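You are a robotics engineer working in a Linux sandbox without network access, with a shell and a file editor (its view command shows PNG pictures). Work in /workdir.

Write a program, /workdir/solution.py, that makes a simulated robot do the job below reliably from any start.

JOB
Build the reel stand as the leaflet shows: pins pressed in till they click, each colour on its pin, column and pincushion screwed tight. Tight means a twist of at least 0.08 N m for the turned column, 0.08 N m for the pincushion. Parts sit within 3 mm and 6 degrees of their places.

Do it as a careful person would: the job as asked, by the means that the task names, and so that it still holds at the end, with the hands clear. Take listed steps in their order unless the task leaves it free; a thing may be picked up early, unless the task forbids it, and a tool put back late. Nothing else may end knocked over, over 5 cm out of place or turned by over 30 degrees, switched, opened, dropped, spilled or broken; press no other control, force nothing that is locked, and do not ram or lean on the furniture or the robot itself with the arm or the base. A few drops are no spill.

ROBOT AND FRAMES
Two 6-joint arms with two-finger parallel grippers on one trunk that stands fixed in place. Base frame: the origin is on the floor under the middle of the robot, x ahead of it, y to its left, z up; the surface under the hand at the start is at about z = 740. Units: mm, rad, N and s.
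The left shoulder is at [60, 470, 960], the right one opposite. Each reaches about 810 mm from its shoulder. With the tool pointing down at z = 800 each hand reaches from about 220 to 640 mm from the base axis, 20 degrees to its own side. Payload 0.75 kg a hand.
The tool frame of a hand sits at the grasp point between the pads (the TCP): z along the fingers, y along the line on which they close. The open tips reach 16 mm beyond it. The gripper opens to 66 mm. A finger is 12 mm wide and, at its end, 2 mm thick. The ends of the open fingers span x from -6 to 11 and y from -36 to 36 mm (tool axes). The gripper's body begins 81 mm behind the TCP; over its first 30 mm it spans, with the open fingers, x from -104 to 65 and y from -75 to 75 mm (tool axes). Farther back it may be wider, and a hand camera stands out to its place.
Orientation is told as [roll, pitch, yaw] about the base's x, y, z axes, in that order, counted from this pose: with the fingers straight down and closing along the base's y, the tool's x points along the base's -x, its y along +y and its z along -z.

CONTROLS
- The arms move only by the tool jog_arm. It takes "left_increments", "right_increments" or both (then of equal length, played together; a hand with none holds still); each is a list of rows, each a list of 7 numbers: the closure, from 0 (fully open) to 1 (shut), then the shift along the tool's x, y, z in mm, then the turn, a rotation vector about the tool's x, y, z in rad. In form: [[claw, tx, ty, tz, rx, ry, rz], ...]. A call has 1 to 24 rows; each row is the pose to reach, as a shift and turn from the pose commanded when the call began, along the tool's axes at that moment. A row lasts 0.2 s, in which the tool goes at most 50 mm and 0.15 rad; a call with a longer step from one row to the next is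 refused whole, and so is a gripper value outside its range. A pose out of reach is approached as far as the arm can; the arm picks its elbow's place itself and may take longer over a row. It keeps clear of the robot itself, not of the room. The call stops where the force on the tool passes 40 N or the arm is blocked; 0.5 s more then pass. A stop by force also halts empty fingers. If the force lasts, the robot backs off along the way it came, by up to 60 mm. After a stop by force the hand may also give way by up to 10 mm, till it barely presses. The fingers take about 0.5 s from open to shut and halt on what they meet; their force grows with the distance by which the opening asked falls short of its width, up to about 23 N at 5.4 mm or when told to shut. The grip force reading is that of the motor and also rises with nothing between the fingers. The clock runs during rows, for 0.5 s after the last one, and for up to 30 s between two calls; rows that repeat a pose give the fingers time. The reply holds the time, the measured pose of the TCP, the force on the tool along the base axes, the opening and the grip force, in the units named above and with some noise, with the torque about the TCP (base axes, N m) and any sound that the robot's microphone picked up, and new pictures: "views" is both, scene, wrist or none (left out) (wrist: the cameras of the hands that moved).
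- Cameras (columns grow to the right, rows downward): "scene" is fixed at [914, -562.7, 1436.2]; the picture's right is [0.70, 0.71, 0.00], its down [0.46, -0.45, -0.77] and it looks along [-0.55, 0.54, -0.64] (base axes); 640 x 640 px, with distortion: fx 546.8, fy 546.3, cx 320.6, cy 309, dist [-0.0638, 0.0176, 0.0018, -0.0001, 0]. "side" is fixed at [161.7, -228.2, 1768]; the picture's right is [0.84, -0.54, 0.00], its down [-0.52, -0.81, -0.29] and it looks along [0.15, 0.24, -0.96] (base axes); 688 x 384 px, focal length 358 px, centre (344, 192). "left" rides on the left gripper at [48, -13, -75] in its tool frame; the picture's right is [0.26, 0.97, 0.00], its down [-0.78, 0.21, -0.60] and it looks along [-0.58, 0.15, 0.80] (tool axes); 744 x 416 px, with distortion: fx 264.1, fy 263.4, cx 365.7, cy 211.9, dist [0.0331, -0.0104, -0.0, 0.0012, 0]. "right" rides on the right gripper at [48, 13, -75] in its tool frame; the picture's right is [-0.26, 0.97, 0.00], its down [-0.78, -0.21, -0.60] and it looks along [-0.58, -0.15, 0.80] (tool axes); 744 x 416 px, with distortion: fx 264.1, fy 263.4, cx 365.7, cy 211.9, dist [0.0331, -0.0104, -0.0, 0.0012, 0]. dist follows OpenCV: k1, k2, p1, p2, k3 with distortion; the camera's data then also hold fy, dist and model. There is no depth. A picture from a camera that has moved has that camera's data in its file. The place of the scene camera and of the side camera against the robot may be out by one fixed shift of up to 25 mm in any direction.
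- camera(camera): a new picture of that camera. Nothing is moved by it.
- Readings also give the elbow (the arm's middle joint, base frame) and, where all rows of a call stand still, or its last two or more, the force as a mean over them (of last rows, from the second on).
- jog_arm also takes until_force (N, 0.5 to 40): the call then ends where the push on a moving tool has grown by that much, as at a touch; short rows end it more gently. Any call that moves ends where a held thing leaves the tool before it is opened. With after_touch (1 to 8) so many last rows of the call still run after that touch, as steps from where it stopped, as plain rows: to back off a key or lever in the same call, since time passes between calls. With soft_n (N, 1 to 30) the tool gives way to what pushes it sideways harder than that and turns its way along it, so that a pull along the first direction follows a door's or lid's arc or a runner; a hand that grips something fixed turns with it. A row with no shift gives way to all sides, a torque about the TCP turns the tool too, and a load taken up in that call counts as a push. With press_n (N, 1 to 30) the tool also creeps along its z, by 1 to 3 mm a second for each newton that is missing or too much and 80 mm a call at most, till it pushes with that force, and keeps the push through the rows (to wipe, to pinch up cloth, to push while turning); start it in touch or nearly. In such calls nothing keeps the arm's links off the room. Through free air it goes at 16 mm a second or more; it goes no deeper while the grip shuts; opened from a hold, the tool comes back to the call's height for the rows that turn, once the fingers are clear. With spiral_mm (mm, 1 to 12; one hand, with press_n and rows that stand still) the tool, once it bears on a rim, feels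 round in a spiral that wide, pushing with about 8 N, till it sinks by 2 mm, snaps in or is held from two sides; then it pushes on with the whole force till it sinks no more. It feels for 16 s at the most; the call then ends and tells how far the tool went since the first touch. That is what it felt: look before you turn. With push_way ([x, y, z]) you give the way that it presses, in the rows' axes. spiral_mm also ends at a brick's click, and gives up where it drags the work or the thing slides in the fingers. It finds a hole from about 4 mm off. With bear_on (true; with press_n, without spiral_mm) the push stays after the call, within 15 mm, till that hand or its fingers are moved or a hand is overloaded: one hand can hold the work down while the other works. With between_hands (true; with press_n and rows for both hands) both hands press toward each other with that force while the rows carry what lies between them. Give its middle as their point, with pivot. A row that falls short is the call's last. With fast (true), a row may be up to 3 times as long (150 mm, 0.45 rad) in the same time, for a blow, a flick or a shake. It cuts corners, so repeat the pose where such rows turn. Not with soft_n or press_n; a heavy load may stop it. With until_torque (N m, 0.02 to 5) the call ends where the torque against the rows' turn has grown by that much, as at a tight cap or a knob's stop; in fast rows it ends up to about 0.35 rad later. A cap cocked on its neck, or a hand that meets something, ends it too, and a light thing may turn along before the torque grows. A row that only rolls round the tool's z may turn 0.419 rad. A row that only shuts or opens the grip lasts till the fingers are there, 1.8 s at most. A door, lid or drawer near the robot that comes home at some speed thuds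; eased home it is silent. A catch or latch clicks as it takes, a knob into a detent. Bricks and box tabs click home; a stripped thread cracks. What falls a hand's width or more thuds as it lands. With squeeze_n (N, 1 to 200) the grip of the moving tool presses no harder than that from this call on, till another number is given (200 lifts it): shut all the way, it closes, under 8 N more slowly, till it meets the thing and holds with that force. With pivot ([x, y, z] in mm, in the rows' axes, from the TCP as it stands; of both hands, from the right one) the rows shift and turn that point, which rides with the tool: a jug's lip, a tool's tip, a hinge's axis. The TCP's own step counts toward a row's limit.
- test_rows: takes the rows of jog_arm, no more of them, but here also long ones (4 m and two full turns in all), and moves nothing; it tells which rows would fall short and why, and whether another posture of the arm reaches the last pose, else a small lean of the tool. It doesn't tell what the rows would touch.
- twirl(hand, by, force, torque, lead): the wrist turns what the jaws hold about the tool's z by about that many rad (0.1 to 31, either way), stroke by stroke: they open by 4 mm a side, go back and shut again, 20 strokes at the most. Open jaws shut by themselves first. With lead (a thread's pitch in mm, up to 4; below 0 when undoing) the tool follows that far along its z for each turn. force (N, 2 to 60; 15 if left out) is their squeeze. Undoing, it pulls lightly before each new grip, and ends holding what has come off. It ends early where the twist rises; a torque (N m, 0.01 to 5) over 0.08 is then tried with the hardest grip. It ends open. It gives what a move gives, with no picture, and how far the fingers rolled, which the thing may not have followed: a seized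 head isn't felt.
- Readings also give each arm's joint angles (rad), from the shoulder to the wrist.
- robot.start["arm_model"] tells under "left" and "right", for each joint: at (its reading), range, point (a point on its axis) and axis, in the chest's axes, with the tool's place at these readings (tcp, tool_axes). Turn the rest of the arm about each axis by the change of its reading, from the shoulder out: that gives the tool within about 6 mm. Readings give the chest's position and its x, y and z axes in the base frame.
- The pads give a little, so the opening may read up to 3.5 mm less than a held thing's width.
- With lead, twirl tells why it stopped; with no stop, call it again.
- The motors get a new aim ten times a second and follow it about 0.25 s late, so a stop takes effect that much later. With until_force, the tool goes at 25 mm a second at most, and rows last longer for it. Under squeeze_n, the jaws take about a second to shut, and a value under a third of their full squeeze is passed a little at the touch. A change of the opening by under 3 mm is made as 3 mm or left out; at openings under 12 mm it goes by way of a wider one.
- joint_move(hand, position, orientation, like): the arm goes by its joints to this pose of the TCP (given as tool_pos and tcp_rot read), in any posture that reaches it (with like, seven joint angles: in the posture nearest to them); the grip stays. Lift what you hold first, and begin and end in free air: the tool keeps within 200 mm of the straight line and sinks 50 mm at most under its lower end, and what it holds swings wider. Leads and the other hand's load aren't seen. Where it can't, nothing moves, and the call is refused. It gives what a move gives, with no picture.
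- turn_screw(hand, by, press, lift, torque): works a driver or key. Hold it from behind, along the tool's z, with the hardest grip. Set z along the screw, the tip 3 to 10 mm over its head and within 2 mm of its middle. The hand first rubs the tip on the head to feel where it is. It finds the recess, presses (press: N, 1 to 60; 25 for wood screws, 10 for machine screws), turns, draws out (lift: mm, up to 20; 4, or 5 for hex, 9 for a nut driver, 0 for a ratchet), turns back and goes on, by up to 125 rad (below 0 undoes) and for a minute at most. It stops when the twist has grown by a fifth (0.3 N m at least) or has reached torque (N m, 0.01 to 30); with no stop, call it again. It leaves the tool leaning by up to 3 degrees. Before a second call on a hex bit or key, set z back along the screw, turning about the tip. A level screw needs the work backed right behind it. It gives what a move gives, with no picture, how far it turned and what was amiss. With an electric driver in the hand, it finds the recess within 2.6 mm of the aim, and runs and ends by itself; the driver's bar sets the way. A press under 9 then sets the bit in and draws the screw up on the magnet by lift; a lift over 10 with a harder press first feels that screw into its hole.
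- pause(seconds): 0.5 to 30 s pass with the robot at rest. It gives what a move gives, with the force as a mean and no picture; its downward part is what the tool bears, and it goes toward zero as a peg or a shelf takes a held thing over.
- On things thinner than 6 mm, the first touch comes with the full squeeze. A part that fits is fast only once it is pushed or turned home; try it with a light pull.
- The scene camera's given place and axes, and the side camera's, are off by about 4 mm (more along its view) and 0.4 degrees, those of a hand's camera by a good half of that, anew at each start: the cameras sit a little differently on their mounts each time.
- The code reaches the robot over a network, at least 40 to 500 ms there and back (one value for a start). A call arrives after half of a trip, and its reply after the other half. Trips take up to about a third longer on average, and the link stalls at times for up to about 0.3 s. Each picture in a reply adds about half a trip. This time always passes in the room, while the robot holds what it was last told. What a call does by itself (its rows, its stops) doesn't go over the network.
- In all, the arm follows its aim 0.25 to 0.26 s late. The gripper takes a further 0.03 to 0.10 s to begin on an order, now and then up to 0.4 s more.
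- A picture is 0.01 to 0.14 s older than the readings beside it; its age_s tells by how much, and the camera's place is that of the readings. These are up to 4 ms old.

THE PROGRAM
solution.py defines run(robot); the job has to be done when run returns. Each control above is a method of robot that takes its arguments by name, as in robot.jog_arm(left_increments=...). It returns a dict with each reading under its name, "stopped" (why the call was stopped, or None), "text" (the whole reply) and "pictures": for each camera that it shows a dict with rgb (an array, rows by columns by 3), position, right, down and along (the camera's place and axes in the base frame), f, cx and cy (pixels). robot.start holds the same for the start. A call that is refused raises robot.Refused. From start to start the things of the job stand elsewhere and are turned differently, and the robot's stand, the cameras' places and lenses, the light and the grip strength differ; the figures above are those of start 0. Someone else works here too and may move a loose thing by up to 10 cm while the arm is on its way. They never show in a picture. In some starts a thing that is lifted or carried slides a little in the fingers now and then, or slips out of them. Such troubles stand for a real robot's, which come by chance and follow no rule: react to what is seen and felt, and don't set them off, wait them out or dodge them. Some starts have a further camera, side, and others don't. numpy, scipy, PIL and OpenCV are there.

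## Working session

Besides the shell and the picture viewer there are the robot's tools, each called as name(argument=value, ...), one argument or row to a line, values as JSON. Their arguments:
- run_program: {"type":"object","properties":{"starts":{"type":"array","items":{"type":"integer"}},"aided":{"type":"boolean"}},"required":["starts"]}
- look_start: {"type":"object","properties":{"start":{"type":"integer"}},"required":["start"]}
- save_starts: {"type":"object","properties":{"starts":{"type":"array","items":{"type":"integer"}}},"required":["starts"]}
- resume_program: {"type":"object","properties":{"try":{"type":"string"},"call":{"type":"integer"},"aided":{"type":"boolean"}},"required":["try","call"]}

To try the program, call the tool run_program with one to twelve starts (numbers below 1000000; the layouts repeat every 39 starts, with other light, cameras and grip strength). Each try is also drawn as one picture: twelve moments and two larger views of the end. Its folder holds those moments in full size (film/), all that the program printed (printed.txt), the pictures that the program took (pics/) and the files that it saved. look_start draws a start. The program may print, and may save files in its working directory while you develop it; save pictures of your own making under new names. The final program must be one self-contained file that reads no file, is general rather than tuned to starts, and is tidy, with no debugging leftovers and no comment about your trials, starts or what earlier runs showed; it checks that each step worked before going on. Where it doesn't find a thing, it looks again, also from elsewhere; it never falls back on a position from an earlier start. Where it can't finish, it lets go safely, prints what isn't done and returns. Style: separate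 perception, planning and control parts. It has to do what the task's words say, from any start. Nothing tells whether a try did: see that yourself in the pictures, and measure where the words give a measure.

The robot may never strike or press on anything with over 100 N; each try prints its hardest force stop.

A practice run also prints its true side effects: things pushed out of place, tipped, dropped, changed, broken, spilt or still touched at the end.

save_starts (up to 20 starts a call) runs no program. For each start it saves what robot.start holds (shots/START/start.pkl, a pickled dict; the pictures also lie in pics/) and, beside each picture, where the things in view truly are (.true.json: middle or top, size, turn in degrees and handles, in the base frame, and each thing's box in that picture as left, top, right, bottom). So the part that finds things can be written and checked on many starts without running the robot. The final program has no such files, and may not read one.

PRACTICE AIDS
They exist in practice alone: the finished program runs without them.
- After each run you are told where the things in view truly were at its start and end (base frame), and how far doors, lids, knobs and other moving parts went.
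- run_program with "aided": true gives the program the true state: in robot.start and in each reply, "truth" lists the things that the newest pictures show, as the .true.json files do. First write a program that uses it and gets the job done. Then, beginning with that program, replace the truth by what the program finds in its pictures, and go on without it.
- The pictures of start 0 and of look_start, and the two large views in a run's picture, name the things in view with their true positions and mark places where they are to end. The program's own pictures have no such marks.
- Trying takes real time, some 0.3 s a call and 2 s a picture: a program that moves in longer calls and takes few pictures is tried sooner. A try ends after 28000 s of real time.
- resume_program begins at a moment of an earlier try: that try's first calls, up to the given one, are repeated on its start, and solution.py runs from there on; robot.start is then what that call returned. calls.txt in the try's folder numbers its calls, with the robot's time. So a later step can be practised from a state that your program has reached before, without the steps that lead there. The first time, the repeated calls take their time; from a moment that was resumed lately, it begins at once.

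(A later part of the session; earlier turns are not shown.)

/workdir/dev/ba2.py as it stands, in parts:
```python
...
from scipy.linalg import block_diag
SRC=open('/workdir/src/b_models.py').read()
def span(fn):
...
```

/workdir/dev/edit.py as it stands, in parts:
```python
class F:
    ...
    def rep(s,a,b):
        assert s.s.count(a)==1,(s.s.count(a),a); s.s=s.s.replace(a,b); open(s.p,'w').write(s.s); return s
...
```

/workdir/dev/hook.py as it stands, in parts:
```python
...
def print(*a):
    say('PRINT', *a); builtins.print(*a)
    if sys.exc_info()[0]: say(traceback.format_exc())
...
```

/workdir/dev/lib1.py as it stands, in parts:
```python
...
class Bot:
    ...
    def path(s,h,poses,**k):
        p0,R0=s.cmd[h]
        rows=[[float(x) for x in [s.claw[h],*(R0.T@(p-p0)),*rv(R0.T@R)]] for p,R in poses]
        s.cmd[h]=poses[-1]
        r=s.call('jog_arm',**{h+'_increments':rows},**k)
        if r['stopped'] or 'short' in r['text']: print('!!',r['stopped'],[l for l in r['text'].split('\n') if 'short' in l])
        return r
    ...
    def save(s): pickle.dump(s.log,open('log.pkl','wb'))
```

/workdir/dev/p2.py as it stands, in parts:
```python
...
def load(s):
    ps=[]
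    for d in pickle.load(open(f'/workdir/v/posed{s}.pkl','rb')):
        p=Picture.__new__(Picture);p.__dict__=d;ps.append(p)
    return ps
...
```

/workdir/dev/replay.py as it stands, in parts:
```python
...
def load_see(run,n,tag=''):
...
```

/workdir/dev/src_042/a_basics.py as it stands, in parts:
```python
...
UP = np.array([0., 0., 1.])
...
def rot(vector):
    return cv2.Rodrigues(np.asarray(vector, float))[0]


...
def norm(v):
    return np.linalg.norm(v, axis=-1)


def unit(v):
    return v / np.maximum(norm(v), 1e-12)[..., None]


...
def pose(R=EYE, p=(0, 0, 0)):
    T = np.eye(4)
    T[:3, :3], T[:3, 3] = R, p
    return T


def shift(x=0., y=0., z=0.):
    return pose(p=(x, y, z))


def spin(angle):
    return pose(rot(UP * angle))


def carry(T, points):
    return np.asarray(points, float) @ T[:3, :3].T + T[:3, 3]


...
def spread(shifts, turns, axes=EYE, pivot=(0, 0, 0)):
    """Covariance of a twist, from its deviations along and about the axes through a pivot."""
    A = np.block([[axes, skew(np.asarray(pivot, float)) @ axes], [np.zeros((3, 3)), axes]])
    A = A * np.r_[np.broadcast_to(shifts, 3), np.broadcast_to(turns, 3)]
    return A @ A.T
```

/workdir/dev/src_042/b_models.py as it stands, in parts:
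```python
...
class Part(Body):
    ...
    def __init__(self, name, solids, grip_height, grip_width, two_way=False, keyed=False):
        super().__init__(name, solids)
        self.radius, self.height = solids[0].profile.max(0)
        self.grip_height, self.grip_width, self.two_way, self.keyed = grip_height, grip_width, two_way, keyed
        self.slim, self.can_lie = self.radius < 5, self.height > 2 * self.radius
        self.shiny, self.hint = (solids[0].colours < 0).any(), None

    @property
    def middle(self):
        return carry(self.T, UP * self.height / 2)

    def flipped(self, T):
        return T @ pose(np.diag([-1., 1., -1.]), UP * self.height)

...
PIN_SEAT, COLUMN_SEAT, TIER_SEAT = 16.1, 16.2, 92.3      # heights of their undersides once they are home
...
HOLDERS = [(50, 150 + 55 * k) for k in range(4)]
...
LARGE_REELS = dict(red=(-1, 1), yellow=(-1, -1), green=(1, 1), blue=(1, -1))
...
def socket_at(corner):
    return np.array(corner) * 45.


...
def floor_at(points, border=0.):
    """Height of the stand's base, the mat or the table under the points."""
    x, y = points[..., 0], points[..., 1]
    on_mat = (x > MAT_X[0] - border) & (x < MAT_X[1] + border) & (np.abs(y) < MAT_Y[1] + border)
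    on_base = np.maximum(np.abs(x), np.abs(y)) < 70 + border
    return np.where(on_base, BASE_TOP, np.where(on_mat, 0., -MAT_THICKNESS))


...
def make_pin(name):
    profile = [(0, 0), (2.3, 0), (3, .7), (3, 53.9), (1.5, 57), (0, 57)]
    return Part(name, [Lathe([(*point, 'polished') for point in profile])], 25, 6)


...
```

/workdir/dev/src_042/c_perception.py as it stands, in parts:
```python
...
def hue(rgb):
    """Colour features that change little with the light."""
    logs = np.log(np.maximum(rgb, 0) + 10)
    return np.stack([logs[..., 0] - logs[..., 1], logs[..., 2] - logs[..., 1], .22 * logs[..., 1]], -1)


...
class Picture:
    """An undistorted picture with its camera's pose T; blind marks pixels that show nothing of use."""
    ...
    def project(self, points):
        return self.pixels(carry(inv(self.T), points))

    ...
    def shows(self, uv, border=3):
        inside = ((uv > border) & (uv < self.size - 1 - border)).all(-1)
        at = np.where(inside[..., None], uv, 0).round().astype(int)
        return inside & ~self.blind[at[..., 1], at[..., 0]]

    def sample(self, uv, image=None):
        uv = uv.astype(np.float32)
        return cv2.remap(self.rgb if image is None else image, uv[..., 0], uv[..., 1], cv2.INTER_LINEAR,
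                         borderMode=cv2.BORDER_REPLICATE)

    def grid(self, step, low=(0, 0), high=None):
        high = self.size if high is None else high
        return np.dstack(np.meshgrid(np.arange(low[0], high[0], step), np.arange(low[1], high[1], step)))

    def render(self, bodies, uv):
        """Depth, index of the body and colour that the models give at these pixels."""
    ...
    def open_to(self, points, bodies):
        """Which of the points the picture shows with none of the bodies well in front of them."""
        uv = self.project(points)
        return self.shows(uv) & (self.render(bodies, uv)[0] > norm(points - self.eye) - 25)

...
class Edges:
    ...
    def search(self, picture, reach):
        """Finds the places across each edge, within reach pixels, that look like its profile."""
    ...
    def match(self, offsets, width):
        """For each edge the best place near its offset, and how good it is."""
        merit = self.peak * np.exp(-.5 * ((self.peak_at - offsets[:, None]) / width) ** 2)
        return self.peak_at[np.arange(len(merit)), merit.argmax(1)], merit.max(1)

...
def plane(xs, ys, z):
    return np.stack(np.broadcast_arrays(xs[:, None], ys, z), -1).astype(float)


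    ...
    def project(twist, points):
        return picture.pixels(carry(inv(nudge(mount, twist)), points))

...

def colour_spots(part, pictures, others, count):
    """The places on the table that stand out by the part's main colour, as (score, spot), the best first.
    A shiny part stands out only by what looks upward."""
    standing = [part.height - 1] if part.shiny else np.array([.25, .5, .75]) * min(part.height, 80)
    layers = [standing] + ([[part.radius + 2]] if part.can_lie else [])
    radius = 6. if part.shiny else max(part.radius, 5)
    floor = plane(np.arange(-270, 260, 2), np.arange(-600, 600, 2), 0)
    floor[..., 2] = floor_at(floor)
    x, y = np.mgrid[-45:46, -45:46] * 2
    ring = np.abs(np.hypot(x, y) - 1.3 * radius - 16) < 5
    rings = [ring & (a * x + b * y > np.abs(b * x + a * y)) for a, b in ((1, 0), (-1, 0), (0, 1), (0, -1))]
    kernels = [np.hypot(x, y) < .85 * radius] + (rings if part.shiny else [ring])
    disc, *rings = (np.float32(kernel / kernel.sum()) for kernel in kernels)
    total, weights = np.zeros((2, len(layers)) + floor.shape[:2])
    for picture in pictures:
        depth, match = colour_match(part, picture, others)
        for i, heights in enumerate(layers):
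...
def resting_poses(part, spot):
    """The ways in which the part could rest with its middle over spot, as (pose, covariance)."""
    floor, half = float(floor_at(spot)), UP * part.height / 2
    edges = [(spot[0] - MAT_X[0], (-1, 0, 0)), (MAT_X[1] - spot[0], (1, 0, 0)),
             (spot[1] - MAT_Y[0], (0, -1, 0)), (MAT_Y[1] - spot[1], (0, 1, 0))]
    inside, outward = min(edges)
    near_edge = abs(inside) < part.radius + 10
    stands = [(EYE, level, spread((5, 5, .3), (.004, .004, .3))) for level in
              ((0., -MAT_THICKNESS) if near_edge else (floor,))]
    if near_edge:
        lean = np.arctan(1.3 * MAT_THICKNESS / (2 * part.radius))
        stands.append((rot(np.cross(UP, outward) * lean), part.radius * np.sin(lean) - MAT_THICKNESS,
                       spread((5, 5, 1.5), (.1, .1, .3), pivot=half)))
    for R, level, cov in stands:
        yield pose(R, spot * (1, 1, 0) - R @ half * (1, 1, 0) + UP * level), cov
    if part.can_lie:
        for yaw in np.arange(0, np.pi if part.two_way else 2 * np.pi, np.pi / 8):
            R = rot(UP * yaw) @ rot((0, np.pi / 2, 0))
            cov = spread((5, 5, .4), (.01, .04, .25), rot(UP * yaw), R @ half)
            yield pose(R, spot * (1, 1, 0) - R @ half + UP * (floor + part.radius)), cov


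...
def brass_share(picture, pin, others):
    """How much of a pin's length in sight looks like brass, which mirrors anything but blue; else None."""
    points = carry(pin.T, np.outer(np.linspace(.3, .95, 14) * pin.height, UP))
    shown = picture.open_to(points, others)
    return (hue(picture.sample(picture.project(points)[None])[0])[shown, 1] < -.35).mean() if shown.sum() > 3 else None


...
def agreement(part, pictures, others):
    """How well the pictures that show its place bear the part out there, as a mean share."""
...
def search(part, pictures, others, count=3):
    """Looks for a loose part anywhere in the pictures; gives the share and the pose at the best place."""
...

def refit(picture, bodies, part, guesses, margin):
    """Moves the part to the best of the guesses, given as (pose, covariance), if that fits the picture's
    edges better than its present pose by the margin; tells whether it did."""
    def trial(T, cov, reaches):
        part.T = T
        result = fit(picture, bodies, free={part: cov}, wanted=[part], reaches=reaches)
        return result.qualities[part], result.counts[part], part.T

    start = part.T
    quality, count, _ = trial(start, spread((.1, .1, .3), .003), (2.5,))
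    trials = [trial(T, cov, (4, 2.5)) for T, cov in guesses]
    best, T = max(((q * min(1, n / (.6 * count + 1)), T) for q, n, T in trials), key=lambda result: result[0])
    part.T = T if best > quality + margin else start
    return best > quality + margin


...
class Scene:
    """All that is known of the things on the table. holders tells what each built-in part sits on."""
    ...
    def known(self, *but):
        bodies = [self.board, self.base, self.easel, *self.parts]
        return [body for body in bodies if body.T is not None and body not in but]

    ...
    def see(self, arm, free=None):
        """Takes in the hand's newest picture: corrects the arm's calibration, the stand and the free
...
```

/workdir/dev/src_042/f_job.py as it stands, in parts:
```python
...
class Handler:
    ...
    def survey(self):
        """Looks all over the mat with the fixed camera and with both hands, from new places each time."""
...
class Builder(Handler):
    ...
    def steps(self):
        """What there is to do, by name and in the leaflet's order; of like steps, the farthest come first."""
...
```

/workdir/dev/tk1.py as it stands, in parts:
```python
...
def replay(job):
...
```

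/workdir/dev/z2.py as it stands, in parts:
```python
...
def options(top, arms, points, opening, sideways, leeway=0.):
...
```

View /tmp/m.png

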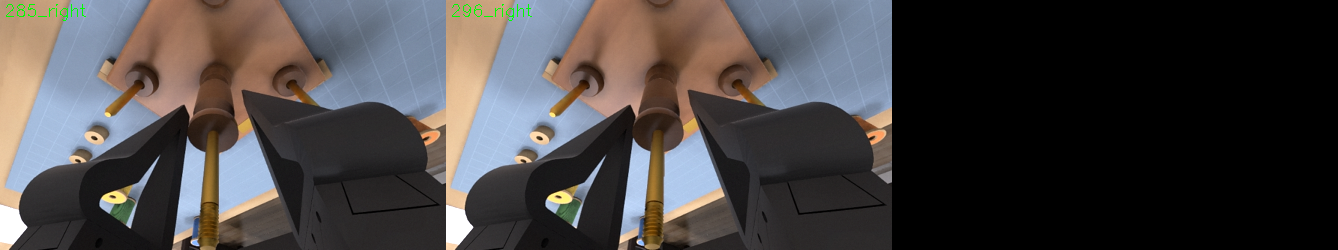

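```bash
cd /workdir && cat dev/replay.py dev/common.py; sed -n 1,125p src/c_perception.py; for s in 360 361 362 369; do grep -A14 "^DROP pin " runs/043_start$s/dev.log | grep "see\|find\|DROP" | cut -c1-70; done
```

```text
exec(open('/workdir/dev/common.py').read())
class Mock(Arm):
    def __init__(s): pass
CALLS={}
def calls_of(run):
    if run not in CALLS: CALLS[run]={c[0]:c[3] for c in stream(f'/workdir/runs/{run}/calls.pkl')}
    return CALLS[run]
PICS={}
def load_see(run,n,tag=''):
    calls=calls_of(run); run=f'/workdir/runs/{run}'
    d=pickle.load(open(f'{run}/see/{n:04d}{tag}.pkl','rb')); sc=Scene()
    by={x.name:x for x in [sc.base,sc.easel]+sc.parts}
    for k,(T,cov) in d['poses'].items(): by[k].T,by[k].cov=T,cov
    sc.holders={by[k]:by[h[0] if isinstance(h,tuple) else h] for k,h in d.get('fitted',{}).items()}; sc.by=by
    a=Mock(); a.calibration=Calibration.__new__(Calibration); a.calibration.__dict__=d['cal']
    a.q,a.opening,a.name,a.in_hand,a.load=d['q'],d['opening'],d['name'],d['in_hand'],by.get(d['load'])
    a.claw=d.get('claw',1 if a.load else .5)
    if n in calls: a.q=readq(calls[n],a.name); a.truth=calls[n].get('truth')
    if run not in PICS: PICS[run]=[(f,json.load(open(f))['position']) for f in sorted(glob.glob(f'{run}/pics/*.json')) if not f.endswith('true.json')]
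    fs=[f for f,p in PICS[run] if f.endswith(a.name+'.json') and np.allclose(p,d['shot']['position'],atol=.06)]
    f=fs[0].replace('.json','.png')
    a.reply=dict(pictures={a.name:dict(d['shot'],rgb=cv2.imread(f)[...,::-1].copy())})
    return sc,a,{by[k]:c for k,c in d['free'].items()}
def sees(run): return sorted({int(os.path.basename(f)[:4]) for f in glob.glob(f'/workdir/runs/{run}/see/*.pkl')})
def overlay(picture,bodies,z=2,box=None,gain=1.3,dots=True,**k):
    im=cv2.resize(np.clip(picture.rgb*gain,0,255).astype(np.uint8)[...,::-1],None,fx=z,fy=z,interpolation=cv2.INTER_CUBIC)
    if dots:
        for u,v in Edges(picture,bodies,**k).uv: cv2.circle(im,(int((z*u+(z-1)/2)*16),int((z*v+(z-1)/2)*16)),14,(0,255,0),-1,cv2.LINE_AA,4)
    return im if box is None else im[max(box[1],0)*z:box[3]*z,max(box[0],0)*z:box[2]*z]
def rendered(picture,bodies,z,box,gain=1.3):
    uv=picture.grid(1/z,box[:2],box[2:]); return np.clip(picture.render(bodies,uv)[2][...,::-1]*gain,0,255).astype(np.uint8)
import os
os.environ['OMP_NUM_THREADS']=os.environ['OPENBLAS_NUM_THREADS']='1'
import sys,pickle,glob,json,time
sys.path.insert(0,'/workdir')
from tools_m import montage
for _f in sorted(glob.glob('/workdir/src/[a-z]_*.py')): exec(compile(open(_f).read(),_f,'exec'))
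def angle_between(a,b): return float(np.arctan2(norm(np.cross(a,b)),a@b))
def wrap(a): return (a+np.pi)%(2*np.pi)-np.pi
np.set_printoptions(precision=1,suppress=True,linewidth=170)
def truth(s):
    th={}
    for f in glob.glob(f'/workdir/shots/{s%39}/pics/*.true.json'):
        for t in json.load(open(f))['things']: th[(t['name'],tuple(t['centre']))]=t
    return list(th.values())
def centre(s):
    b=[t for t in truth(s) if 'board' in t['name']][0]['centre'];return np.array([b[0]+45,b[1],746])
RUNS=[('006_start1',1),('006_start4',4),('006_start8',8),('006_start13',13),('007_start3',3),('007_start5',5),('007_start12',12),('007_start22',22),('007_start29',29),('007_start38',38)]
def stream(path):
    out=[]
    with open(path,'rb') as f:
        while True:
            try: out.append(pickle.load(f))
            except EOFError: return out
def readq(r,h):
    side=1 if h=='right' else -1
    return inverse(pose(Rotation.from_euler('xyz',r[h+'_tcp_rot']).as_matrix()@DOWN,np.array(r[h+'_tool_pos'])-(60,-470*side,960)))
# =================================================================================== PERCEPTION

OPPONENTS = np.array([[.25, .35, .2], [1., -1., 0], [.5, .5, -1.]], np.float32).T
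PROFILE_STEP, PROFILE_HALF = .5, 10     # profiles across an edge: pixels a sample, samples a side
COLOUR_CAP = .33                        # colours farther apart than this are simply different


def hue(rgb):
    """Colour features that change little with the light."""
    logs = np.log(np.maximum(rgb, 0) + 10)
    return np.stack([logs[..., 0] - logs[..., 1], logs[..., 2] - logs[..., 1], .22 * logs[..., 1]], -1)


def tones(rgb):
    return rgb @ OPPONENTS


def colour_gap(a, b):
    return np.minimum(norm(a - b), COLOUR_CAP)


def mirrored(rays, normals, place):
    """The colours of dull steel at this place: it shows the ceiling or the ground, and is tinted by the ground."""
    level = floor_at(place)
    ground = np.array(COLOURS['oak' if level > 0 else 'table' if level < 0 else 'mat'])
    skyward = .5 + .5 * np.tanh(2.5 * (rays[:, 2:] - 2 * (rays * normals).sum(1)[:, None] * normals[:, 2:]) + .2)
    return skyward * (105 + .5 * ground) + (1 - skyward) * (18 + .62 * ground)


class Picture:
    """An undistorted picture with its camera's pose T; blind marks pixels that show nothing of use."""

    def __init__(self, shot):
        self.f, self.centre = shot['f'], np.array([shot['cx'], shot['cy']])
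        self.size = np.array(shot['rgb'].shape[1::-1])
        ideal = np.array([[self.f, 0, shot['cx']], [0, self.f, shot['cy']], [0, 0, 1]])
        lens = ideal.copy()
        lens[1, 1] = shot.get('fy', self.f)
        u, v = cv2.initUndistortRectifyMap(lens, np.array(shot.get('dist', np.zeros(5)), float), None, ideal,
                                           tuple(self.size), cv2.CV_32FC1)
        self.rgb = cv2.remap(shot['rgb'].astype(np.float32), u, v, cv2.INTER_CUBIC, borderMode=cv2.BORDER_REPLICATE)
        self.blind = (u < 2) | (v < 2) | (u > self.size[0] - 3) | (v > self.size[1] - 3)
        axes = Rotation.from_matrix(np.c_[shot['right'], shot['down'], shot['along']]).as_matrix()
        self.T, self.smooth = pose(axes, shot['position']), self.blurred(.7)

    @property
    def eye(self):
        return self.T[:3, 3]

    def pixels(self, local):
        return local[..., :2] / np.maximum(local[..., 2:], 2) * self.f + self.centre

    def project(self, points):
        return self.pixels(carry(inv(self.T), points))

    def rays(self, uv):
        return unit(np.concatenate([(uv - self.centre) / self.f, np.ones(uv.shape[:-1] + (1,))], -1)) @ self.T[:3, :3].T

    def shows(self, uv, border=3):
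        inside = ((uv > border) & (uv < self.size - 1 - border)).all(-1)
        at = np.where(inside[..., None], uv, 0).round().astype(int)
        return inside & ~self.blind[at[..., 1], at[..., 0]]

    def sample(self, uv, image=None):
        uv = uv.astype(np.float32)
        return cv2.remap(self.rgb if image is None else image, uv[..., 0], uv[..., 1], cv2.INTER_LINEAR,
                         borderMode=cv2.BORDER_REPLICATE)

    def grid(self, step, low=(0, 0), high=None):
        high = self.size if high is None else high
        return np.dstack(np.meshgrid(np.arange(low[0], high[0], step), np.arange(low[1], high[1], step)))

    def render(self, bodies, uv):
        """Depth, index of the body and colour that the models give at these pixels."""
        shape, rays = uv.shape[:-1], self.rays(uv.reshape(-1, 2))
        depth, who = np.full(len(rays), np.inf), np.full(len(rays), -1)
        colour = np.tile(np.array(COLOURS['room'], float), (len(rays), 1))
        for i, body in enumerate(bodies):
            R = body.T[:3, :3]
            eye = (self.eye - body.T[:3, 3]) @ R
            for solid in body.solids:
                to_centre = R @ (solid.centre - eye)
                beyond = to_centre @ to_centre - solid.radius ** 2
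                k = np.flatnonzero(rays @ to_centre > (np.sqrt(beyond) if beyond > 0 else -np.inf))
                if len(k):
                    far, normal, paint = solid.cast(eye, rays[k] @ R)
                    nearer = far < depth[k]
                    k, normal, paint = k[nearer], normal[nearer] @ R.T, paint[nearer]
                    colour[k] = paint * (.62 + .38 * np.maximum(normal[:, 2:], -.3))
                    if (paint < 0).any():
                        colour[k] = np.where(paint < 0, mirrored(rays[k], normal, body.T[:3, 3]), colour[k])
                    depth[k], who[k] = far[nearer], i
        return depth.reshape(shape), who.reshape(shape), colour.reshape(shape + (3,))

    def open_to(self, points, bodies):
        """Which of the points the picture shows with none of the bodies well in front of them."""
        uv = self.project(points)
        return self.shows(uv) & (self.render(bodies, uv)[0] > norm(points - self.eye) - 25)

    def balance(self, bodies):
        """Scales the colours so that the mat and the table come out as in the models."""
        uv = self.grid(9)
        depth, who, colour = self.render(bodies, uv)
        place = self.eye + self.rays(uv) * np.minimum(depth, 1e4)[..., None]
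        floor = (who == 0) & self.shows(uv) & (place[..., 0] < 140) & (np.abs(place[..., 1]) < 440)
        mat = floor & (place[..., 2] > -1)
        use = mat if mat.sum() > 60 else floor
        if use.sum() > 20:
            self.rgb *= np.median(colour[use] / np.maximum(self.sample(uv)[use], 1), axis=0).astype(np.float32)
            self.smooth = self.blurred(.7)

    def outline(self, points, margin):
        """The pixels within margin of the points' convex outline."""
        mask = np.zeros(self.blind.shape, np.uint8)
        cv2.fillConvexPoly(mask, cv2.convexHull(self.project(points).round().astype(np.int32)), 1)
        return cv2.dilate(mask, cv2.getStructuringElement(cv2.MORPH_ELLIPSE, (2 * margin + 1,) * 2)) > 0

    def hide(self, fingers):
        for hull in fingers.solids:
            self.blind |= self.outline(carry(fingers.T, hull.corners), 4)

    def blurred(self, sigma):
        return tones(cv2.GaussianBlur(self.rgb, (0, 0), sigma))


DROP pin 4 at [ 2. 90. 58.]
DROP pin 2 at [11. 98. 61.]
DROP pin 1 at [ 34. 156.  80.]
DROP pin 4 at [62. 31. 62.]
```

```bash
cd /workdir && cat > dev/pd1.py <<'EOF'
exec(open('/workdir/dev/replay.py').read())
import re
CASES=[]
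for s in (360,361,362,369):
    run=f'043_start{s}'; L=open(f'runs/{run}/dev.log').read().split('\n'); i=[k for k,l in enumerate(L) if l.startswith('DROP pin ')][0]
    j=[k for k,l in enumerate(L) if k>i and l.startswith('>> find pin') and 'False' not in l][0]
    ns=[int(re.match(r'#(\d+) see',l)[1]) for l in L[i:j] if re.match(r'#(\d+) see',l)]
    pics=[]
    for n in ns:
        sc,a,free=load_see(run,n); pics.append(sc.see(a)[0])
    CASES.append((s,sc,pics)); print(s,ns,[p.eye for p in pics])
ims=[]
for s,sc,pics in CASES:
    for p in pics[:2]:
        red,green,blue=cv2.split(cv2.GaussianBlur(p.rgb,(0,0),.8)); lack=blue-.55*green
        ridge=cv2.morphologyEx(lack,cv2.MORPH_BLACKHAT,cv2.getStructuringElement(cv2.MORPH_ELLIPSE,(13,13)))
        e=np.clip(ridge/20,0,1)*(.5-.5*np.tanh((lack-12)/5))
        box=(slice(110,330),slice(215,535))
        ims+= [np.clip(p.rgb[...,::-1]*1.2,0,255).astype(np.uint8)[box],np.dstack([np.uint8(e*255)]*3)[box]]
cv2.imwrite('/tmp/m.png',np.vstack([np.hstack(ims[i:i+4]) for i in range(0,len(ims),4)]))
EOF
python dev/pd1.py
```

```text
360 [56, 57] [array([-145.1,  170.7,  252.9]), array([  4.2, 253.6, 188.5])]
361 [63, 64] [array([-137.4,  179.6,  255.6]), array([ 12.9, 262.2, 189.8])]
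362 [101, 102] [array([-115.1,  237.1,  261.8]), array([ 32.4, 308.4, 212.6])]
369 [65, 66] [array([-87.4, -50.3, 253.8]), array([  60.9, -121.6,  202.8])]
```

View /tmp/m.png

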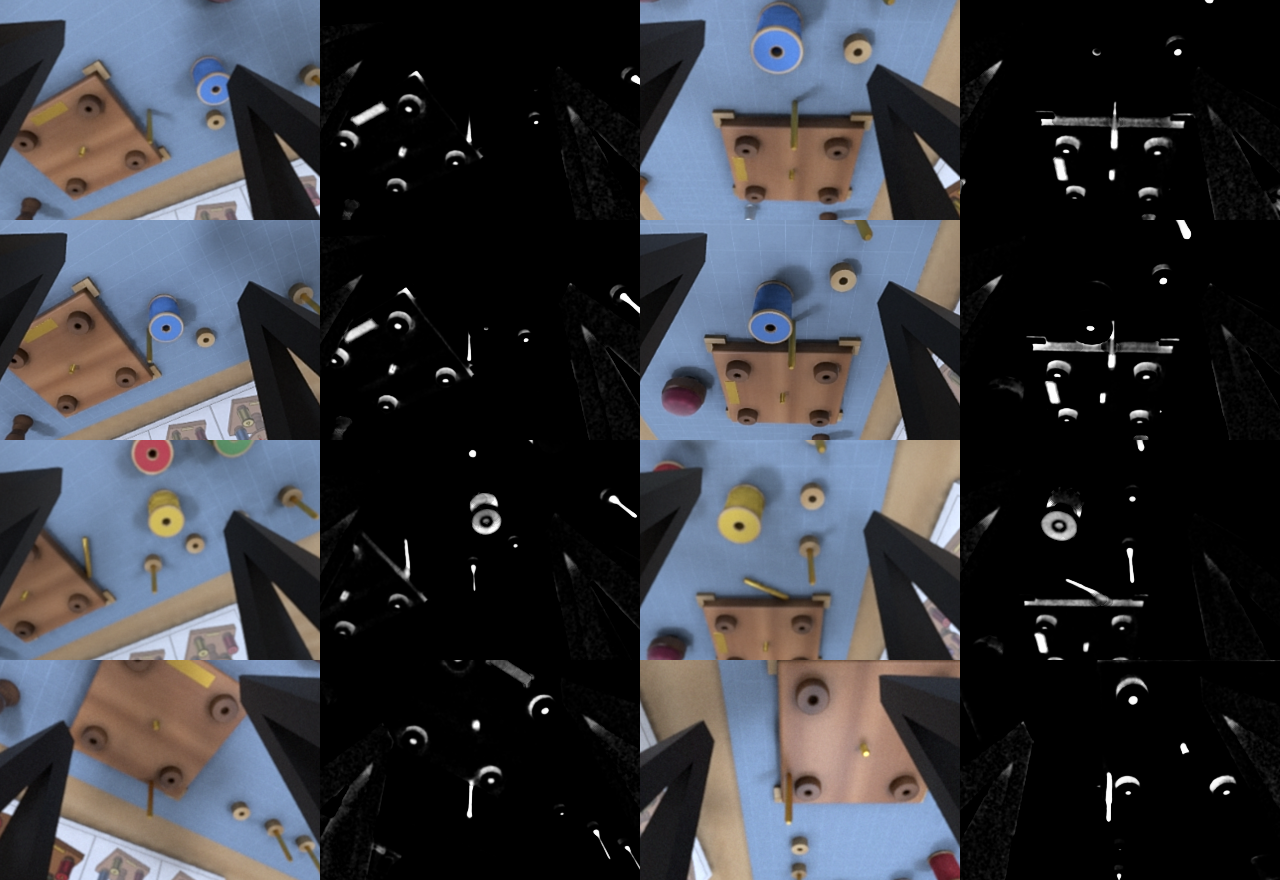

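```bash
cd /workdir && for s in 365 366; do echo "== $s"; awk '/^DROP column/{p=1} p' runs/043_start$s/dev.log | grep -E "^DROP|^TRUTH|^RESULT|^search|>> find|>> plan |^PRINT|^settle|see.*column" | cut -c1-200 | sed -E 's/  */ /g; s/ [0-9.]*s$//; s/tool\[[^]]*\] base\[[^]]*\]//' | head -24; done
cat > dev/pd2.py <<'EOF'
exec(open('/workdir/dev/replay.py').read())
import re
from multiprocessing import Pool
def ridge(picture,pin,others,m):
    points = carry(pin.T, np.outer(np.linspace(.3, .95, 14) * pin.height, UP))
    shown, aside = picture.open_to(points, others), 9 * unit(np.cross(pin.T[:3, 2], pin.middle - picture.eye))
    left, middle, right = hue(picture.sample(picture.project(np.array([points - aside, points, points + aside]))))[..., 1]
    return (middle < np.minimum(np.minimum(left, right) - m, -.25))[shown].mean() if shown.sum() > 3 else np.nan
def one(run):
    out=[]; L=open(f'runs/{run}/dev.log').read().split('\n')
    for i,l in enumerate(L):
        if l.startswith('support pin '):
            n=[int(re.match(r'#(\d+) see',x)[1]) for x in L[i-3:i] if re.match(r'#(\d+) see',x)][-1]
            try: sc,a,free=load_see(run,n)
            except IndexError: continue
            p=sc.see(a)[0]; pin=sc.by[l[8:13]]
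            if pin.T is None: continue
            if pin.T[2,3]>5: pin.T=sc.base.T@shift(*np.sign(pin.T[:2,3])*45,PIN_SEAT)
            o=sc.known(pin); out.append((1,brass_share(p,pin,o) or np.nan,ridge(p,pin,o,.08),ridge(p,pin,o,.15),int(run[-3:]),n))
            T=pin.T
            for c in LARGE_REELS.values():
                S=sc.base.T@shift(*socket_at(c),PIN_SEAT)
                if all(q.T is None or norm(q.T[:3,3]-S[:3,3])>5 for q in sc.pins if q is not pin) and norm(T[:3,3]-S[:3,3])>5:
                    pin.T=S; b=brass_share(p,pin,o); out.append((0,np.nan if b is None else b,ridge(p,pin,o,.08),ridge(p,pin,o,.15),int(run[-3:]),n))
    return out
R=np.array(sum(Pool(6).map(one,[os.path.basename(r) for r in sorted(glob.glob('runs/042_start*')+glob.glob('runs/039_start*'))]),[]),float)
np.save('/tmp/pd2.npy',R); np.set_printoptions(precision=2)
for k in (1,0):
    X=R[R[:,0]==k]; print(k,len(X)); print(np.nanpercentile(X[:,1:4],[0,1,5,25,50,75,95,99,100],axis=0).T)
X=R[R[:,0]==1]; print(X[np.argsort(X[:,2])[:8]])
EOF
nproc; time python dev/pd2.py
```

```text
== 365
DROP column at [ 38. -75. 66.]
PRINT column: it slipped out
TRUTH turned column [ 37. -149. 13.] tilt 89 yaw 0
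search column 0.33
>> find column [ 35.78 -101.01 13.89] err[-1.2 48. 0.9] tilt 89/89 yaw 90/0
>> plan column cost 11.8 right pitch -1 to [ 23.49 -293.49 13.9 ]
settle column 0.27
#86 see r q0.55 n409  | column q0.26 n144 d[ 0. 0. -0.3] [ 0.4 0. -0. ] z10.8 err[-1.1 47.4 1. ] tilt 87/89 yaw 90/0
#87 see r q0.53 n416  | column q0.29 n198 d[0. 0.2 0.5] [-0.3 0. -0.3] z11.3 err[-0.8 47.6 1.2] tilt 87/89 yaw 90/0
#88 see r q0.53 n383  | column q0.26 n161 d[ 0.2 0.4 -0. ] [ 0.2 -0. 0.2] z11.3 err[-0. 47. 1.5] tilt 87/89 yaw 90/0
PRINT column: the right arm was stopped: stopped in row 5 (right hand): the held thing left the tool; the commanded pose is now the measured one
search column 0.43
>> find column [ 14.18 -282.34 13.65] err[0.2 0.7 0.7] tilt 90/89 yaw -37/44
>> plan column cost 8.6 right pitch -25 to [-175. 0. 0.]
settle column 0.77
#98 see r q0.89 n231  | column q0.83 n147 d[-0.3 0.1 0.1] [0.3 0.3 0. ] z11.4 err[ 0.3 -0.3 -0.8] tilt 89/89 yaw -42/44
#99 see r q0.85 n221  | column q0.82 n184 d[ 0. -0.1 0. ] [-0.1 -0.1 0. ] z11.5 err[ 0.3 -0.3 -0.6] tilt 89/89 yaw -43/44
#100 see r q0.81 n224  | column q0.77 n187 d[0.1 0. 0.1] [ 0.1 0.1 -0. ] z11.6 err[ 0.4 -0.3 -0.6] tilt 89/89 yaw -42/44
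#101 see r q0.87 n201  | column q0.84 n168 d[-0.1 0.1 0. ] [-0. -0. -0.1] z11.6 err[-0.2 0.2 -0.6] tilt 89/89 yaw -46/44
>> plan column cost 3.6 right pitch -0 to [ 0.29 0.42 16.18]
settle column 0.63
#111 see r q0.91 n523  | column q0.72 n133 d[-0. -0.1 -0. ] [ 0. -0. 0.1] z0.0 err[0.7 0.7 0.5] tilt 0/0 yaw 0/-147
#112 see r q0.87 n487  | column q0.73 n170 d[-0.1 0. 0. ] [-0.1 0. -0. ] z0.1 err[0.6 0.7 0.6] tilt 0/0 yaw 0/-147
#113 see r q0.89 n399  | column q0.73 n142 d[ 0.1 -0.1 0. ] [ 0. -0.1 0. ] z0.1 err[0.4 0.7 0.6] tilt 0/0 yaw 150/-147
== 366
DROP column at [ 30. -48. 67.]
PRINT column: it slipped out
TRUTH turned column [ 29. -48. 87.] tilt 2 yaw -15
search column 0.55
>> find column [ -13.99 -125.85 13.76] err[0. 0.2 0.8] tilt 91/89 yaw 23/115
>> plan column cost 10.7 right pitch 6 to [-183.49 43.49 13.9 ]
settle column 0.72
#59 see r q0.83 n435  | column q0.78 n142 d[ 0.1 0. -0.1] [ 0.1 -0.1 0. ] z12.3 err[-0.1 0.2 0.2] tilt 89/89 yaw -161/115
#60 see r q0.73 n416  | column q0.72 n198 d[ 0.2 -0.1 -0.3] [ 0.1 -0.1 -0.1] z12.0 err[ 0.1 0.2 -0.2] tilt 89/89 yaw -165/115
#61 see r q0.73 n413  | column q0.72 n191 d[ 0.1 0.1 -0. ] [ 0.1 -0.3 0. ] z12.0 err[ 0.2 0.2 -0.6] tilt 90/89 yaw -172/115
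#62 see r q0.75 n361  | column q0.74 n155 d[0.2 0. 0. ] [ 0.1 -0.2 0. ] z12.0 err[ 0.3 -0.4 -0.7] tilt 90/89 yaw -151/115
>> plan column cost 8.6 right pitch -25 to [ -20. -250. 0.]
settle column 0.80
#77 see r q0.88 n426  | column q0.91 n142 d[-0. -0.1 -0.4] [0.1 0.1 0. ] z11.5 err[-0.3 -0.6 -0.6] tilt 89/90 yaw -47/-135
#78 see r q0.78 n340  | column q0.74 n190 d[ 0.1 -0. 0. ] [ 0.1 0.1 -0. ] z11.5 err[-0.2 -0.6 -0.8] tilt 89/90 yaw -48/-135
#79 see r q0.79 n346  | column q0.77 n185 d[-0. 0. -0.] [-0. -0. 0.] z11.5 err[-0.2 -0.6 -0.8] tilt 89/90 yaw -48/-135
#80 see r q0.86 n312  | column q0.89 n162 d[-0.3 -0.3 0. ] [0. 0. 0.3] z11.5 err[ 0.1 -0.2 -0.8] tilt 89/90 yaw -45/-135
>> plan column cost 3.5 right pitch 0 to [ 0.24 -0.15 16.17]
settle column 0.58
#92 see r q0.81 n276  | column q0.69 n134 d[ 0. 0. -0.] [-0. 0. -0.1] z-0.1 err[-0.3 0.4 0.4] tilt 0/0 yaw -0/117
#93 see r q0.84 n217  | column q0.79 n161 d[ 0. -0.1 0.2] [ 0. -0.1 0.2] z0.1 err[-0.3 0.2 0.6] tilt 0/0 yaw 0/117
#94 see r q0.84 n197  | column q0.79 n133 d[ 0.1 -0.1 0. ] [-0. -0.1 -0. ] z0.1 err[-0.4 0.2 0.6] tilt 0/0 yaw -90/117
#107 see r q0.84 n643  | column q0.59 n133 d[0.1 0.2 1.3] [-0.6 0.3 -0. ] z17.5 err[ 0.4 1.1 -3. ] tilt 1/0 yaw -45/162
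TRUTH turned column [ 0. 0. 82.] tilt 0 yaw 162
2
1 617
[[0.36 0.94 1.   1.   1.   1.   1.   1.   1.  ]
 [0.36 1.   1.   1.   1.   1.   1.   1.   1.  ]
 [0.36 0.93 1.   1.   1.   1.   1.   1.   1.  ]]
0 1326
[[0.   0.   0.   0.   0.   0.   0.41 0.71 0.86]
 [0.   0.   0.   0.   0.   0.   0.46 0.86 0.86]
 [0.   0.   0.   0.   0.   0.   0.46 0.86 0.86]]
[[  1.     0.36   0.36   0.36 353.    96.  ]
 [  1.     0.36   0.43   0.43 353.    95.  ]
 [  1.     1.     0.93   0.93 353.   135.  ]
 [  1.     1.     0.93   0.93 353.   149.  ]
 [  1.     1.     0.93   0.93 345.    86.  ]
 [  1.     1.     0.93   0.93 339.   112.  ]
 [  1.     1.     1.     1.   357.    63.  ]
 [  1.     1.     1.     1.   357.    64.  ]]
real	1m6.487s
user	2m0.211s
sys	0m1.806s
```

```bash
cd /workdir && cat dev/edit.py && sed -n 268,285p src/c_perception.py && python - <<'EOF'
exec(open('dev/edit.py').read())
f=F('b_models.py')
f.rep("""        self.shiny, self.hint = (solids[0].colours < 0).any(), None

    @property
    def middle(self):
        return carry(self.T, UP * self.height / 2)
""","""        self.shiny, self.hint = (solids[0].colours < 0).any(), None
        radii, heights = (solids[0].profile[:-1] + solids[0].steps / 2).T
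        self.bulk = UP * np.average(heights, weights=radii ** 2 * solids[0].steps[:, 1])

    @property
    def middle(self):
        return carry(self.T, self.bulk if self.can_lie else UP * self.height / 2)
""")
f=F('c_perception.py')
f.rep("""            cov = spread((5, 5, .4), (.01, .04, .25), rot(UP * yaw), R @ half)
            yield pose(R, spot * (1, 1, 0) - R @ half + UP * (floor + part.radius)), cov""",
"""            cov = spread((5, 5, .4), (.01, .04, .25), rot(UP * yaw), R @ part.bulk)
            yield pose(R, spot * (1, 1, 0) - R @ part.bulk + UP * (floor + part.radius)), cov""")
EOF
cat > dev/pd3.py <<'EOF'
exec(open('/workdir/dev/replay.py').read())
import re
def case(run,start,found):
    L=open(f'runs/{run}/dev.log').read().split('\n'); i=[k for k,l in enumerate(L) if l.startswith(start)][0]
    j=[k for k,l in enumerate(L) if k>i and l.startswith(found) and 'False' not in l][0]; pics=[]
    for n in [int(re.match(r'#(\d+) see',l)[1]) for l in L[i:j] if re.match(r'#(\d+) see',l)]:
        sc,a,free=load_see(run,n); pics.append(sc.see(a)[0])
    return sc,pics
if __name__=='__main__':
    print({p.name:p.bulk[2].round(1) for p in Scene().parts})
    for s in (365,366):
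        sc,pics=case(f'043_start{s}','DROP column','>> find column'); r=search(sc.column,pics,sc.known(sc.column)); print(r[0],carry(r[1],UP*61.5),r[1][:3,2])
EOF
python dev/pd3.py; grep -n "middle" src/*.py | cut -c1-140
```

```text
class F:
    def __init__(s,n): s.p='/workdir/src/'+n if '/' not in n else n; s.s=open(s.p).read()
    def rep(s,a,b):
        assert s.s.count(a)==1,(s.s.count(a),a); s.s=s.s.replace(a,b); open(s.p,'w').write(s.s); return s
    def between(s,a,b,new):
        i=s.s.index(a); j=s.s.index(b,i+1) if b else len(s.s); s.s=s.s[:i]+new+s.s[j:]; open(s.p,'w').write(s.s); return s
    return np.log((rgb[..., 2] + 10) / (rgb[..., 0] + 10)), usable


def plane(xs, ys, z):
    return np.stack(np.broadcast_arrays(xs[:, None], ys, z), -1).astype(float)


def best_placing(votes, points, pattern, size):
    """The pose on the plane of points at which pattern(x, y) agrees best with the votes."""
    cell, results = points[1, 0, 0] - points[0, 0, 0], []
    window = plane(*(np.arange(-(half // cell), half // cell + 1) * cell for half in size), 0)
    for yaw in np.arange(-.26, .261, .02):
        x, y, _ = np.moveaxis(carry(spin(-yaw), window), -1, 0)
        score = cv2.filter2D(np.float32(votes), -1, pattern(x, y), borderType=cv2.BORDER_CONSTANT)
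        results.append((score.max(), shift(*points.reshape(-1, 3)[score.argmax()]) @ spin(yaw)))
    return max(results, key=lambda result: result[0])[1]


{'pin 1': np.float64(27.9), 'pin 2': np.float64(27.9), 'pin 3': np.float64(27.9), 'pin 4': np.float64(27.9), 'upper tier': np.float64(6.4), 'pincushion': np.float64(21.6), 'column': np.float64(40.4), 'red reel': np.float64(21.0), 'yellow reel': np.float64(21.0), 'green reel': np.float64(21.0), 'blue reel': np.float64(21.0), 'pink reel': np.float64(14.0), 'purple reel': np.float64(14.0), 'orange reel': np.float64(14.0), 'thimble': np.float64(11.3)}
0.3397602573784779 [  34.9 -140.4   14.6] [ 0. -1.  0.]
0.5559314903614215 [ -14.1 -125.7   13.3] [-0.9 -0.4 -0. ]
src/a_basics.py:7:middle of the stand's base, x points away from the robot, y to the robot's left and z up.
src/b_models.py:19:        middle = (self.profile[:, 1].min() + self.profile[:, 1].max()) / 2
src/b_models.py:20:        self.centre = self.at + UP * middle
src/b_models.py:21:        self.radius = norm(self.profile - [0, middle]).max()
src/b_models.py:142:    """A round part. Its origin is the middle of its underside and z is its axis.
src/b_models.py:159:    def middle(self):
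src/b_models.py:176:# The leaflet's plan, as signs of x and y from the middle of the stand.
src/c_perception.py:420:    uv, scale = picture.project(carry(part.T, part.skin)), norm(part.middle - picture.eye) / picture.f
src/c_perception.py:428:    covered, middle = np.uint8(who == len(others)), np.pad(np.ones(np.subtract(who.shape, 2 * n), bool), n)
src/c_perception.py:429:    inside = np.nonzero(covered & middle)
src/c_perception.py:430:    around = np.nonzero((cv2.dilate(covered, np.ones((9, 9))) > cv2.dilate(covered, np.ones((5, 5)))) & middle)
src/c_perception.py:439:    ray = picture.rays(picture.project(part.middle) + slides[best] * step)
src/c_perception.py:441:        part.T = shift(*(picture.eye + ray * (part.middle - picture.eye)[2] / ray[2] - part.middle)) @ part.T
src/c_perception.py:494:            score[norm((floor - other.middle)[..., :2]) < other.radius + radius] = 0
src/c_perception.py:502:    """The ways in which the part could rest with its middle over spot, as (pose, covariance)."""
src/c_perception.py:527:    overhanging = part.T[2, 2] > .998 and part.T[2, 3] > floor_at(part.middle, 2) + 3
src/c_perception.py:555:    near = [body for body in others if not isinstance(body, Part) or norm(body.middle - spot) < 160]
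src/c_perception.py:609:        share, weight = support(picture, part, others), np.sqrt(picture.f / norm(part.middle - picture.eye))
src/c_perception.py:672:    upward = np.arctan2(*(picture.project(pin.middle) - picture.project(pin.T[:3, 3]))[::-1])
src/f_job.py:212:        spot = part.middle * (1, 1, 0)
src/f_job.py:243:        middle = carry(held, UP * part.grip_height) * (1, 0, 1)
src/f_job.py:244:        held = pose(aligned(held, unit(held[:3, 2] * (1, 0, 1)))[:3, :3], middle) @ shift(z=-part.grip_height)
src/f_job.py:618:            self.view(np.mean([part.middle for part in parts], axis=0), 240,
```

```bash
cd /workdir && python - <<'EOF'
exec(open('dev/edit.py').read())
f=F('c_perception.py')
f.rep('''def colour_spots(part, pictures, others, count):''','''def table_grid():
    """Points 2 mm apart all over the table's top."""
    floor = plane(np.arange(-270, 260, 2), np.arange(-600, 600, 2), 0)
    floor[..., 2] = floor_at(floor)
    return floor


def colour_spots(part, pictures, others, count):''')
f.rep('''    radius = 6. if part.shiny else max(part.radius, 5)
    floor = plane(np.arange(-270, 260, 2), np.arange(-600, 600, 2), 0)
    floor[..., 2] = floor_at(floor)
''','''    radius, floor = 6. if part.shiny else part.radius, table_grid()
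''')
f.rep('''def refit(picture, bodies, part, guesses, margin):''','''def search_pin(pin, pictures, others):
    """Likewise for a pin, upright or lying. It shows as a thin line that is less blue than both its sides."""
    floor, heights = table_grid(), np.r_[pin.radius, np.linspace(6, pin.height - 4, 7)]
    layers = np.zeros((len(heights), *floor.shape[:2], 2), np.float32)
    for picture in pictures:
        depth, _, known = picture.render(others, picture.grid(2))
        depth = cv2.erode(np.float32(np.minimum(depth, 1e4) * (hue(known)[..., 1] > -.45)), np.ones((3, 3)))
        lines = cv2.morphologyEx(hue(cv2.blur(picture.rgb, (2, 2)))[..., 1], cv2.MORPH_BLACKHAT, np.ones((13, 13)))
        for layer, height in zip(layers, heights):
            uv, far = picture.project(floor + UP * height), norm(floor + UP * height - picture.eye)
            weight = (picture.shows(uv) & (picture.sample(uv / 2, depth) > far - 15)) * picture.f / far
            layer += np.dstack([weight * np.clip(4 * picture.sample(uv, lines) - .2, 0, 1), weight])
    options, (x, y) = [(layers[1:].mean(0), pose())], np.mgrid[-14:15, -14:15] * 2
    for yaw in np.arange(48) * np.pi / 48:
        line = np.maximum(1 - np.abs(y * np.cos(yaw) - x * np.sin(yaw)) / 2, 0) * (np.hypot(x, y) < pin.height / 2)
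        lying = spin(yaw) @ pose(rot((0, np.pi / 2, 0)), (-pin.height / 2, 0, pin.radius))
        options.append((cv2.filter2D(layers[0], -1, np.float32(line / line.sum())), lying))
    shares = [(.6 * sums[..., 0] / (sums[..., 1] + .7), T) for sums, T in options]
    share, T = max(shares, key=lambda option: option[0].max())
    return share.max(), shift(*floor.reshape(-1, 3)[share.argmax()]) @ T


def refit(picture, bodies, part, guesses, margin):''')
EOF
cat > dev/pd4.py <<'EOF'
exec(open('/workdir/dev/pd3.py').read().split("if __name__")[0])
for s in (360,361,362,369):
    sc,pics=case(f'043_start{s}','DROP pin ','>> find pin'); pin=[p for p in sc.pins if p.T is None][0]; t=time.time()
    r=search_pin(pin,pics,sc.known(pin)); print(s,round(r[0],2),carry(r[1],UP*28.5),r[1][:3,2]*10,time.time()-t)
    pin.T=r[1]; ghost=make_pin('x'); r=search_pin(ghost,pics,sc.known()); print('   none',round(r[0],2),carry(r[1],UP*28.5),r[1][:3,2]*10)
    pin.T=None
    for c in LARGE_REELS.values():
        pin.T=sc.base.T@shift(*socket_at(c),PIN_SEAT); print('   socket',round(agreement(pin,pics,sc.known(pin)),2),end='')
    print()
for run in sorted(glob.glob('runs/042_start*')):
    pics=[]
    for d in pickle.load(open(run+'/survey.pkl','rb')):
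        p=Picture.__new__(Picture); p.__dict__=d; p.rgb=p.rgb.astype(np.float32); pics.append(p)
    sc=Scene(); pin=sc.pins[0]; a=[]
    for T in [shift(*h,0) for h in HOLDERS]+[shift(*socket_at(c),PIN_SEAT) for c in LARGE_REELS.values()]:
        pin.T=T; a.append(agreement(pin,pics,sc.known(pin)))
    for p,h in zip(sc.pins,HOLDERS): p.T=shift(*h,0)
    print(run[-3:],np.round(a,2)*100,round(search_pin(make_pin('x'),pics,sc.known())[0],2))
EOF
python dev/pd4.py
```

```text
360 0.45 [ 2.  90.  28.5] [ 0.  0. 10.] 1.3669250011444092
   none 0.21 [ -6.  166.   28.5] [ 0.  0. 10.]
   socket 0.2   socket 0.0   socket 0.0   socket 0.0
361 0.42 [12.  96.  28.5] [ 0.  0. 10.] 1.262601613998413
   none 0.25 [ 182.  -166.    22.5] [ 0.  0. 10.]
   socket 0.2   socket 0.0   socket 0.0   socket 0.0
362 0.42 [ 4. 86.  3.] [-8.3  5.6  0. ] 1.3087654113769531
   none 0.29 [-68.  216.   28.5] [ 0.  0. 10.]
   socket 0.3   socket 0.0   socket 0.0   socket 0.0
369 0.45 [60.  30.  43.5] [ 0.  0. 10.] 1.4271340370178223
   none 0.21 [218.  -40.   22.5] [ 0.  0. 10.]
   socket 0.0   socket 0.0   socket 0.0   socket 0.0
346 [53. 53. 64. 69.  5.  0.  0.  0.] 0.24
347 [64. 56. 65. 68.  4.  4.  0.  0.] 0.27
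348 [64. 63. 72. 73.  5.  6.  0.  0.] 0.28
349 [56. 57. 62. 65.  4.  0.  0.  0.] 0.27
350 [68. 73. 74. 74.  9.  5.  0.  0.] 0.28
351 [72. 71. 74. 75.  5.  0.  0.  2.] 0.36
352 [62. 61. 65. 67.  8.  6.  0.  0.] 0.27
353 [56. 58. 59. 52.  8.  1.  0.  0.] 0.32
354 [59. 62. 65. 70.  6.  0.  0.  0.] 0.38
355 [71. 74. 74. 75.  8.  0.  0.  0.] 0.31
356 [56. 56. 55. 63.  7.  0.  0.  0.] 0.36
357 [65. 51. 58. 61. 10.  0.  0.  0.] 0.39
```

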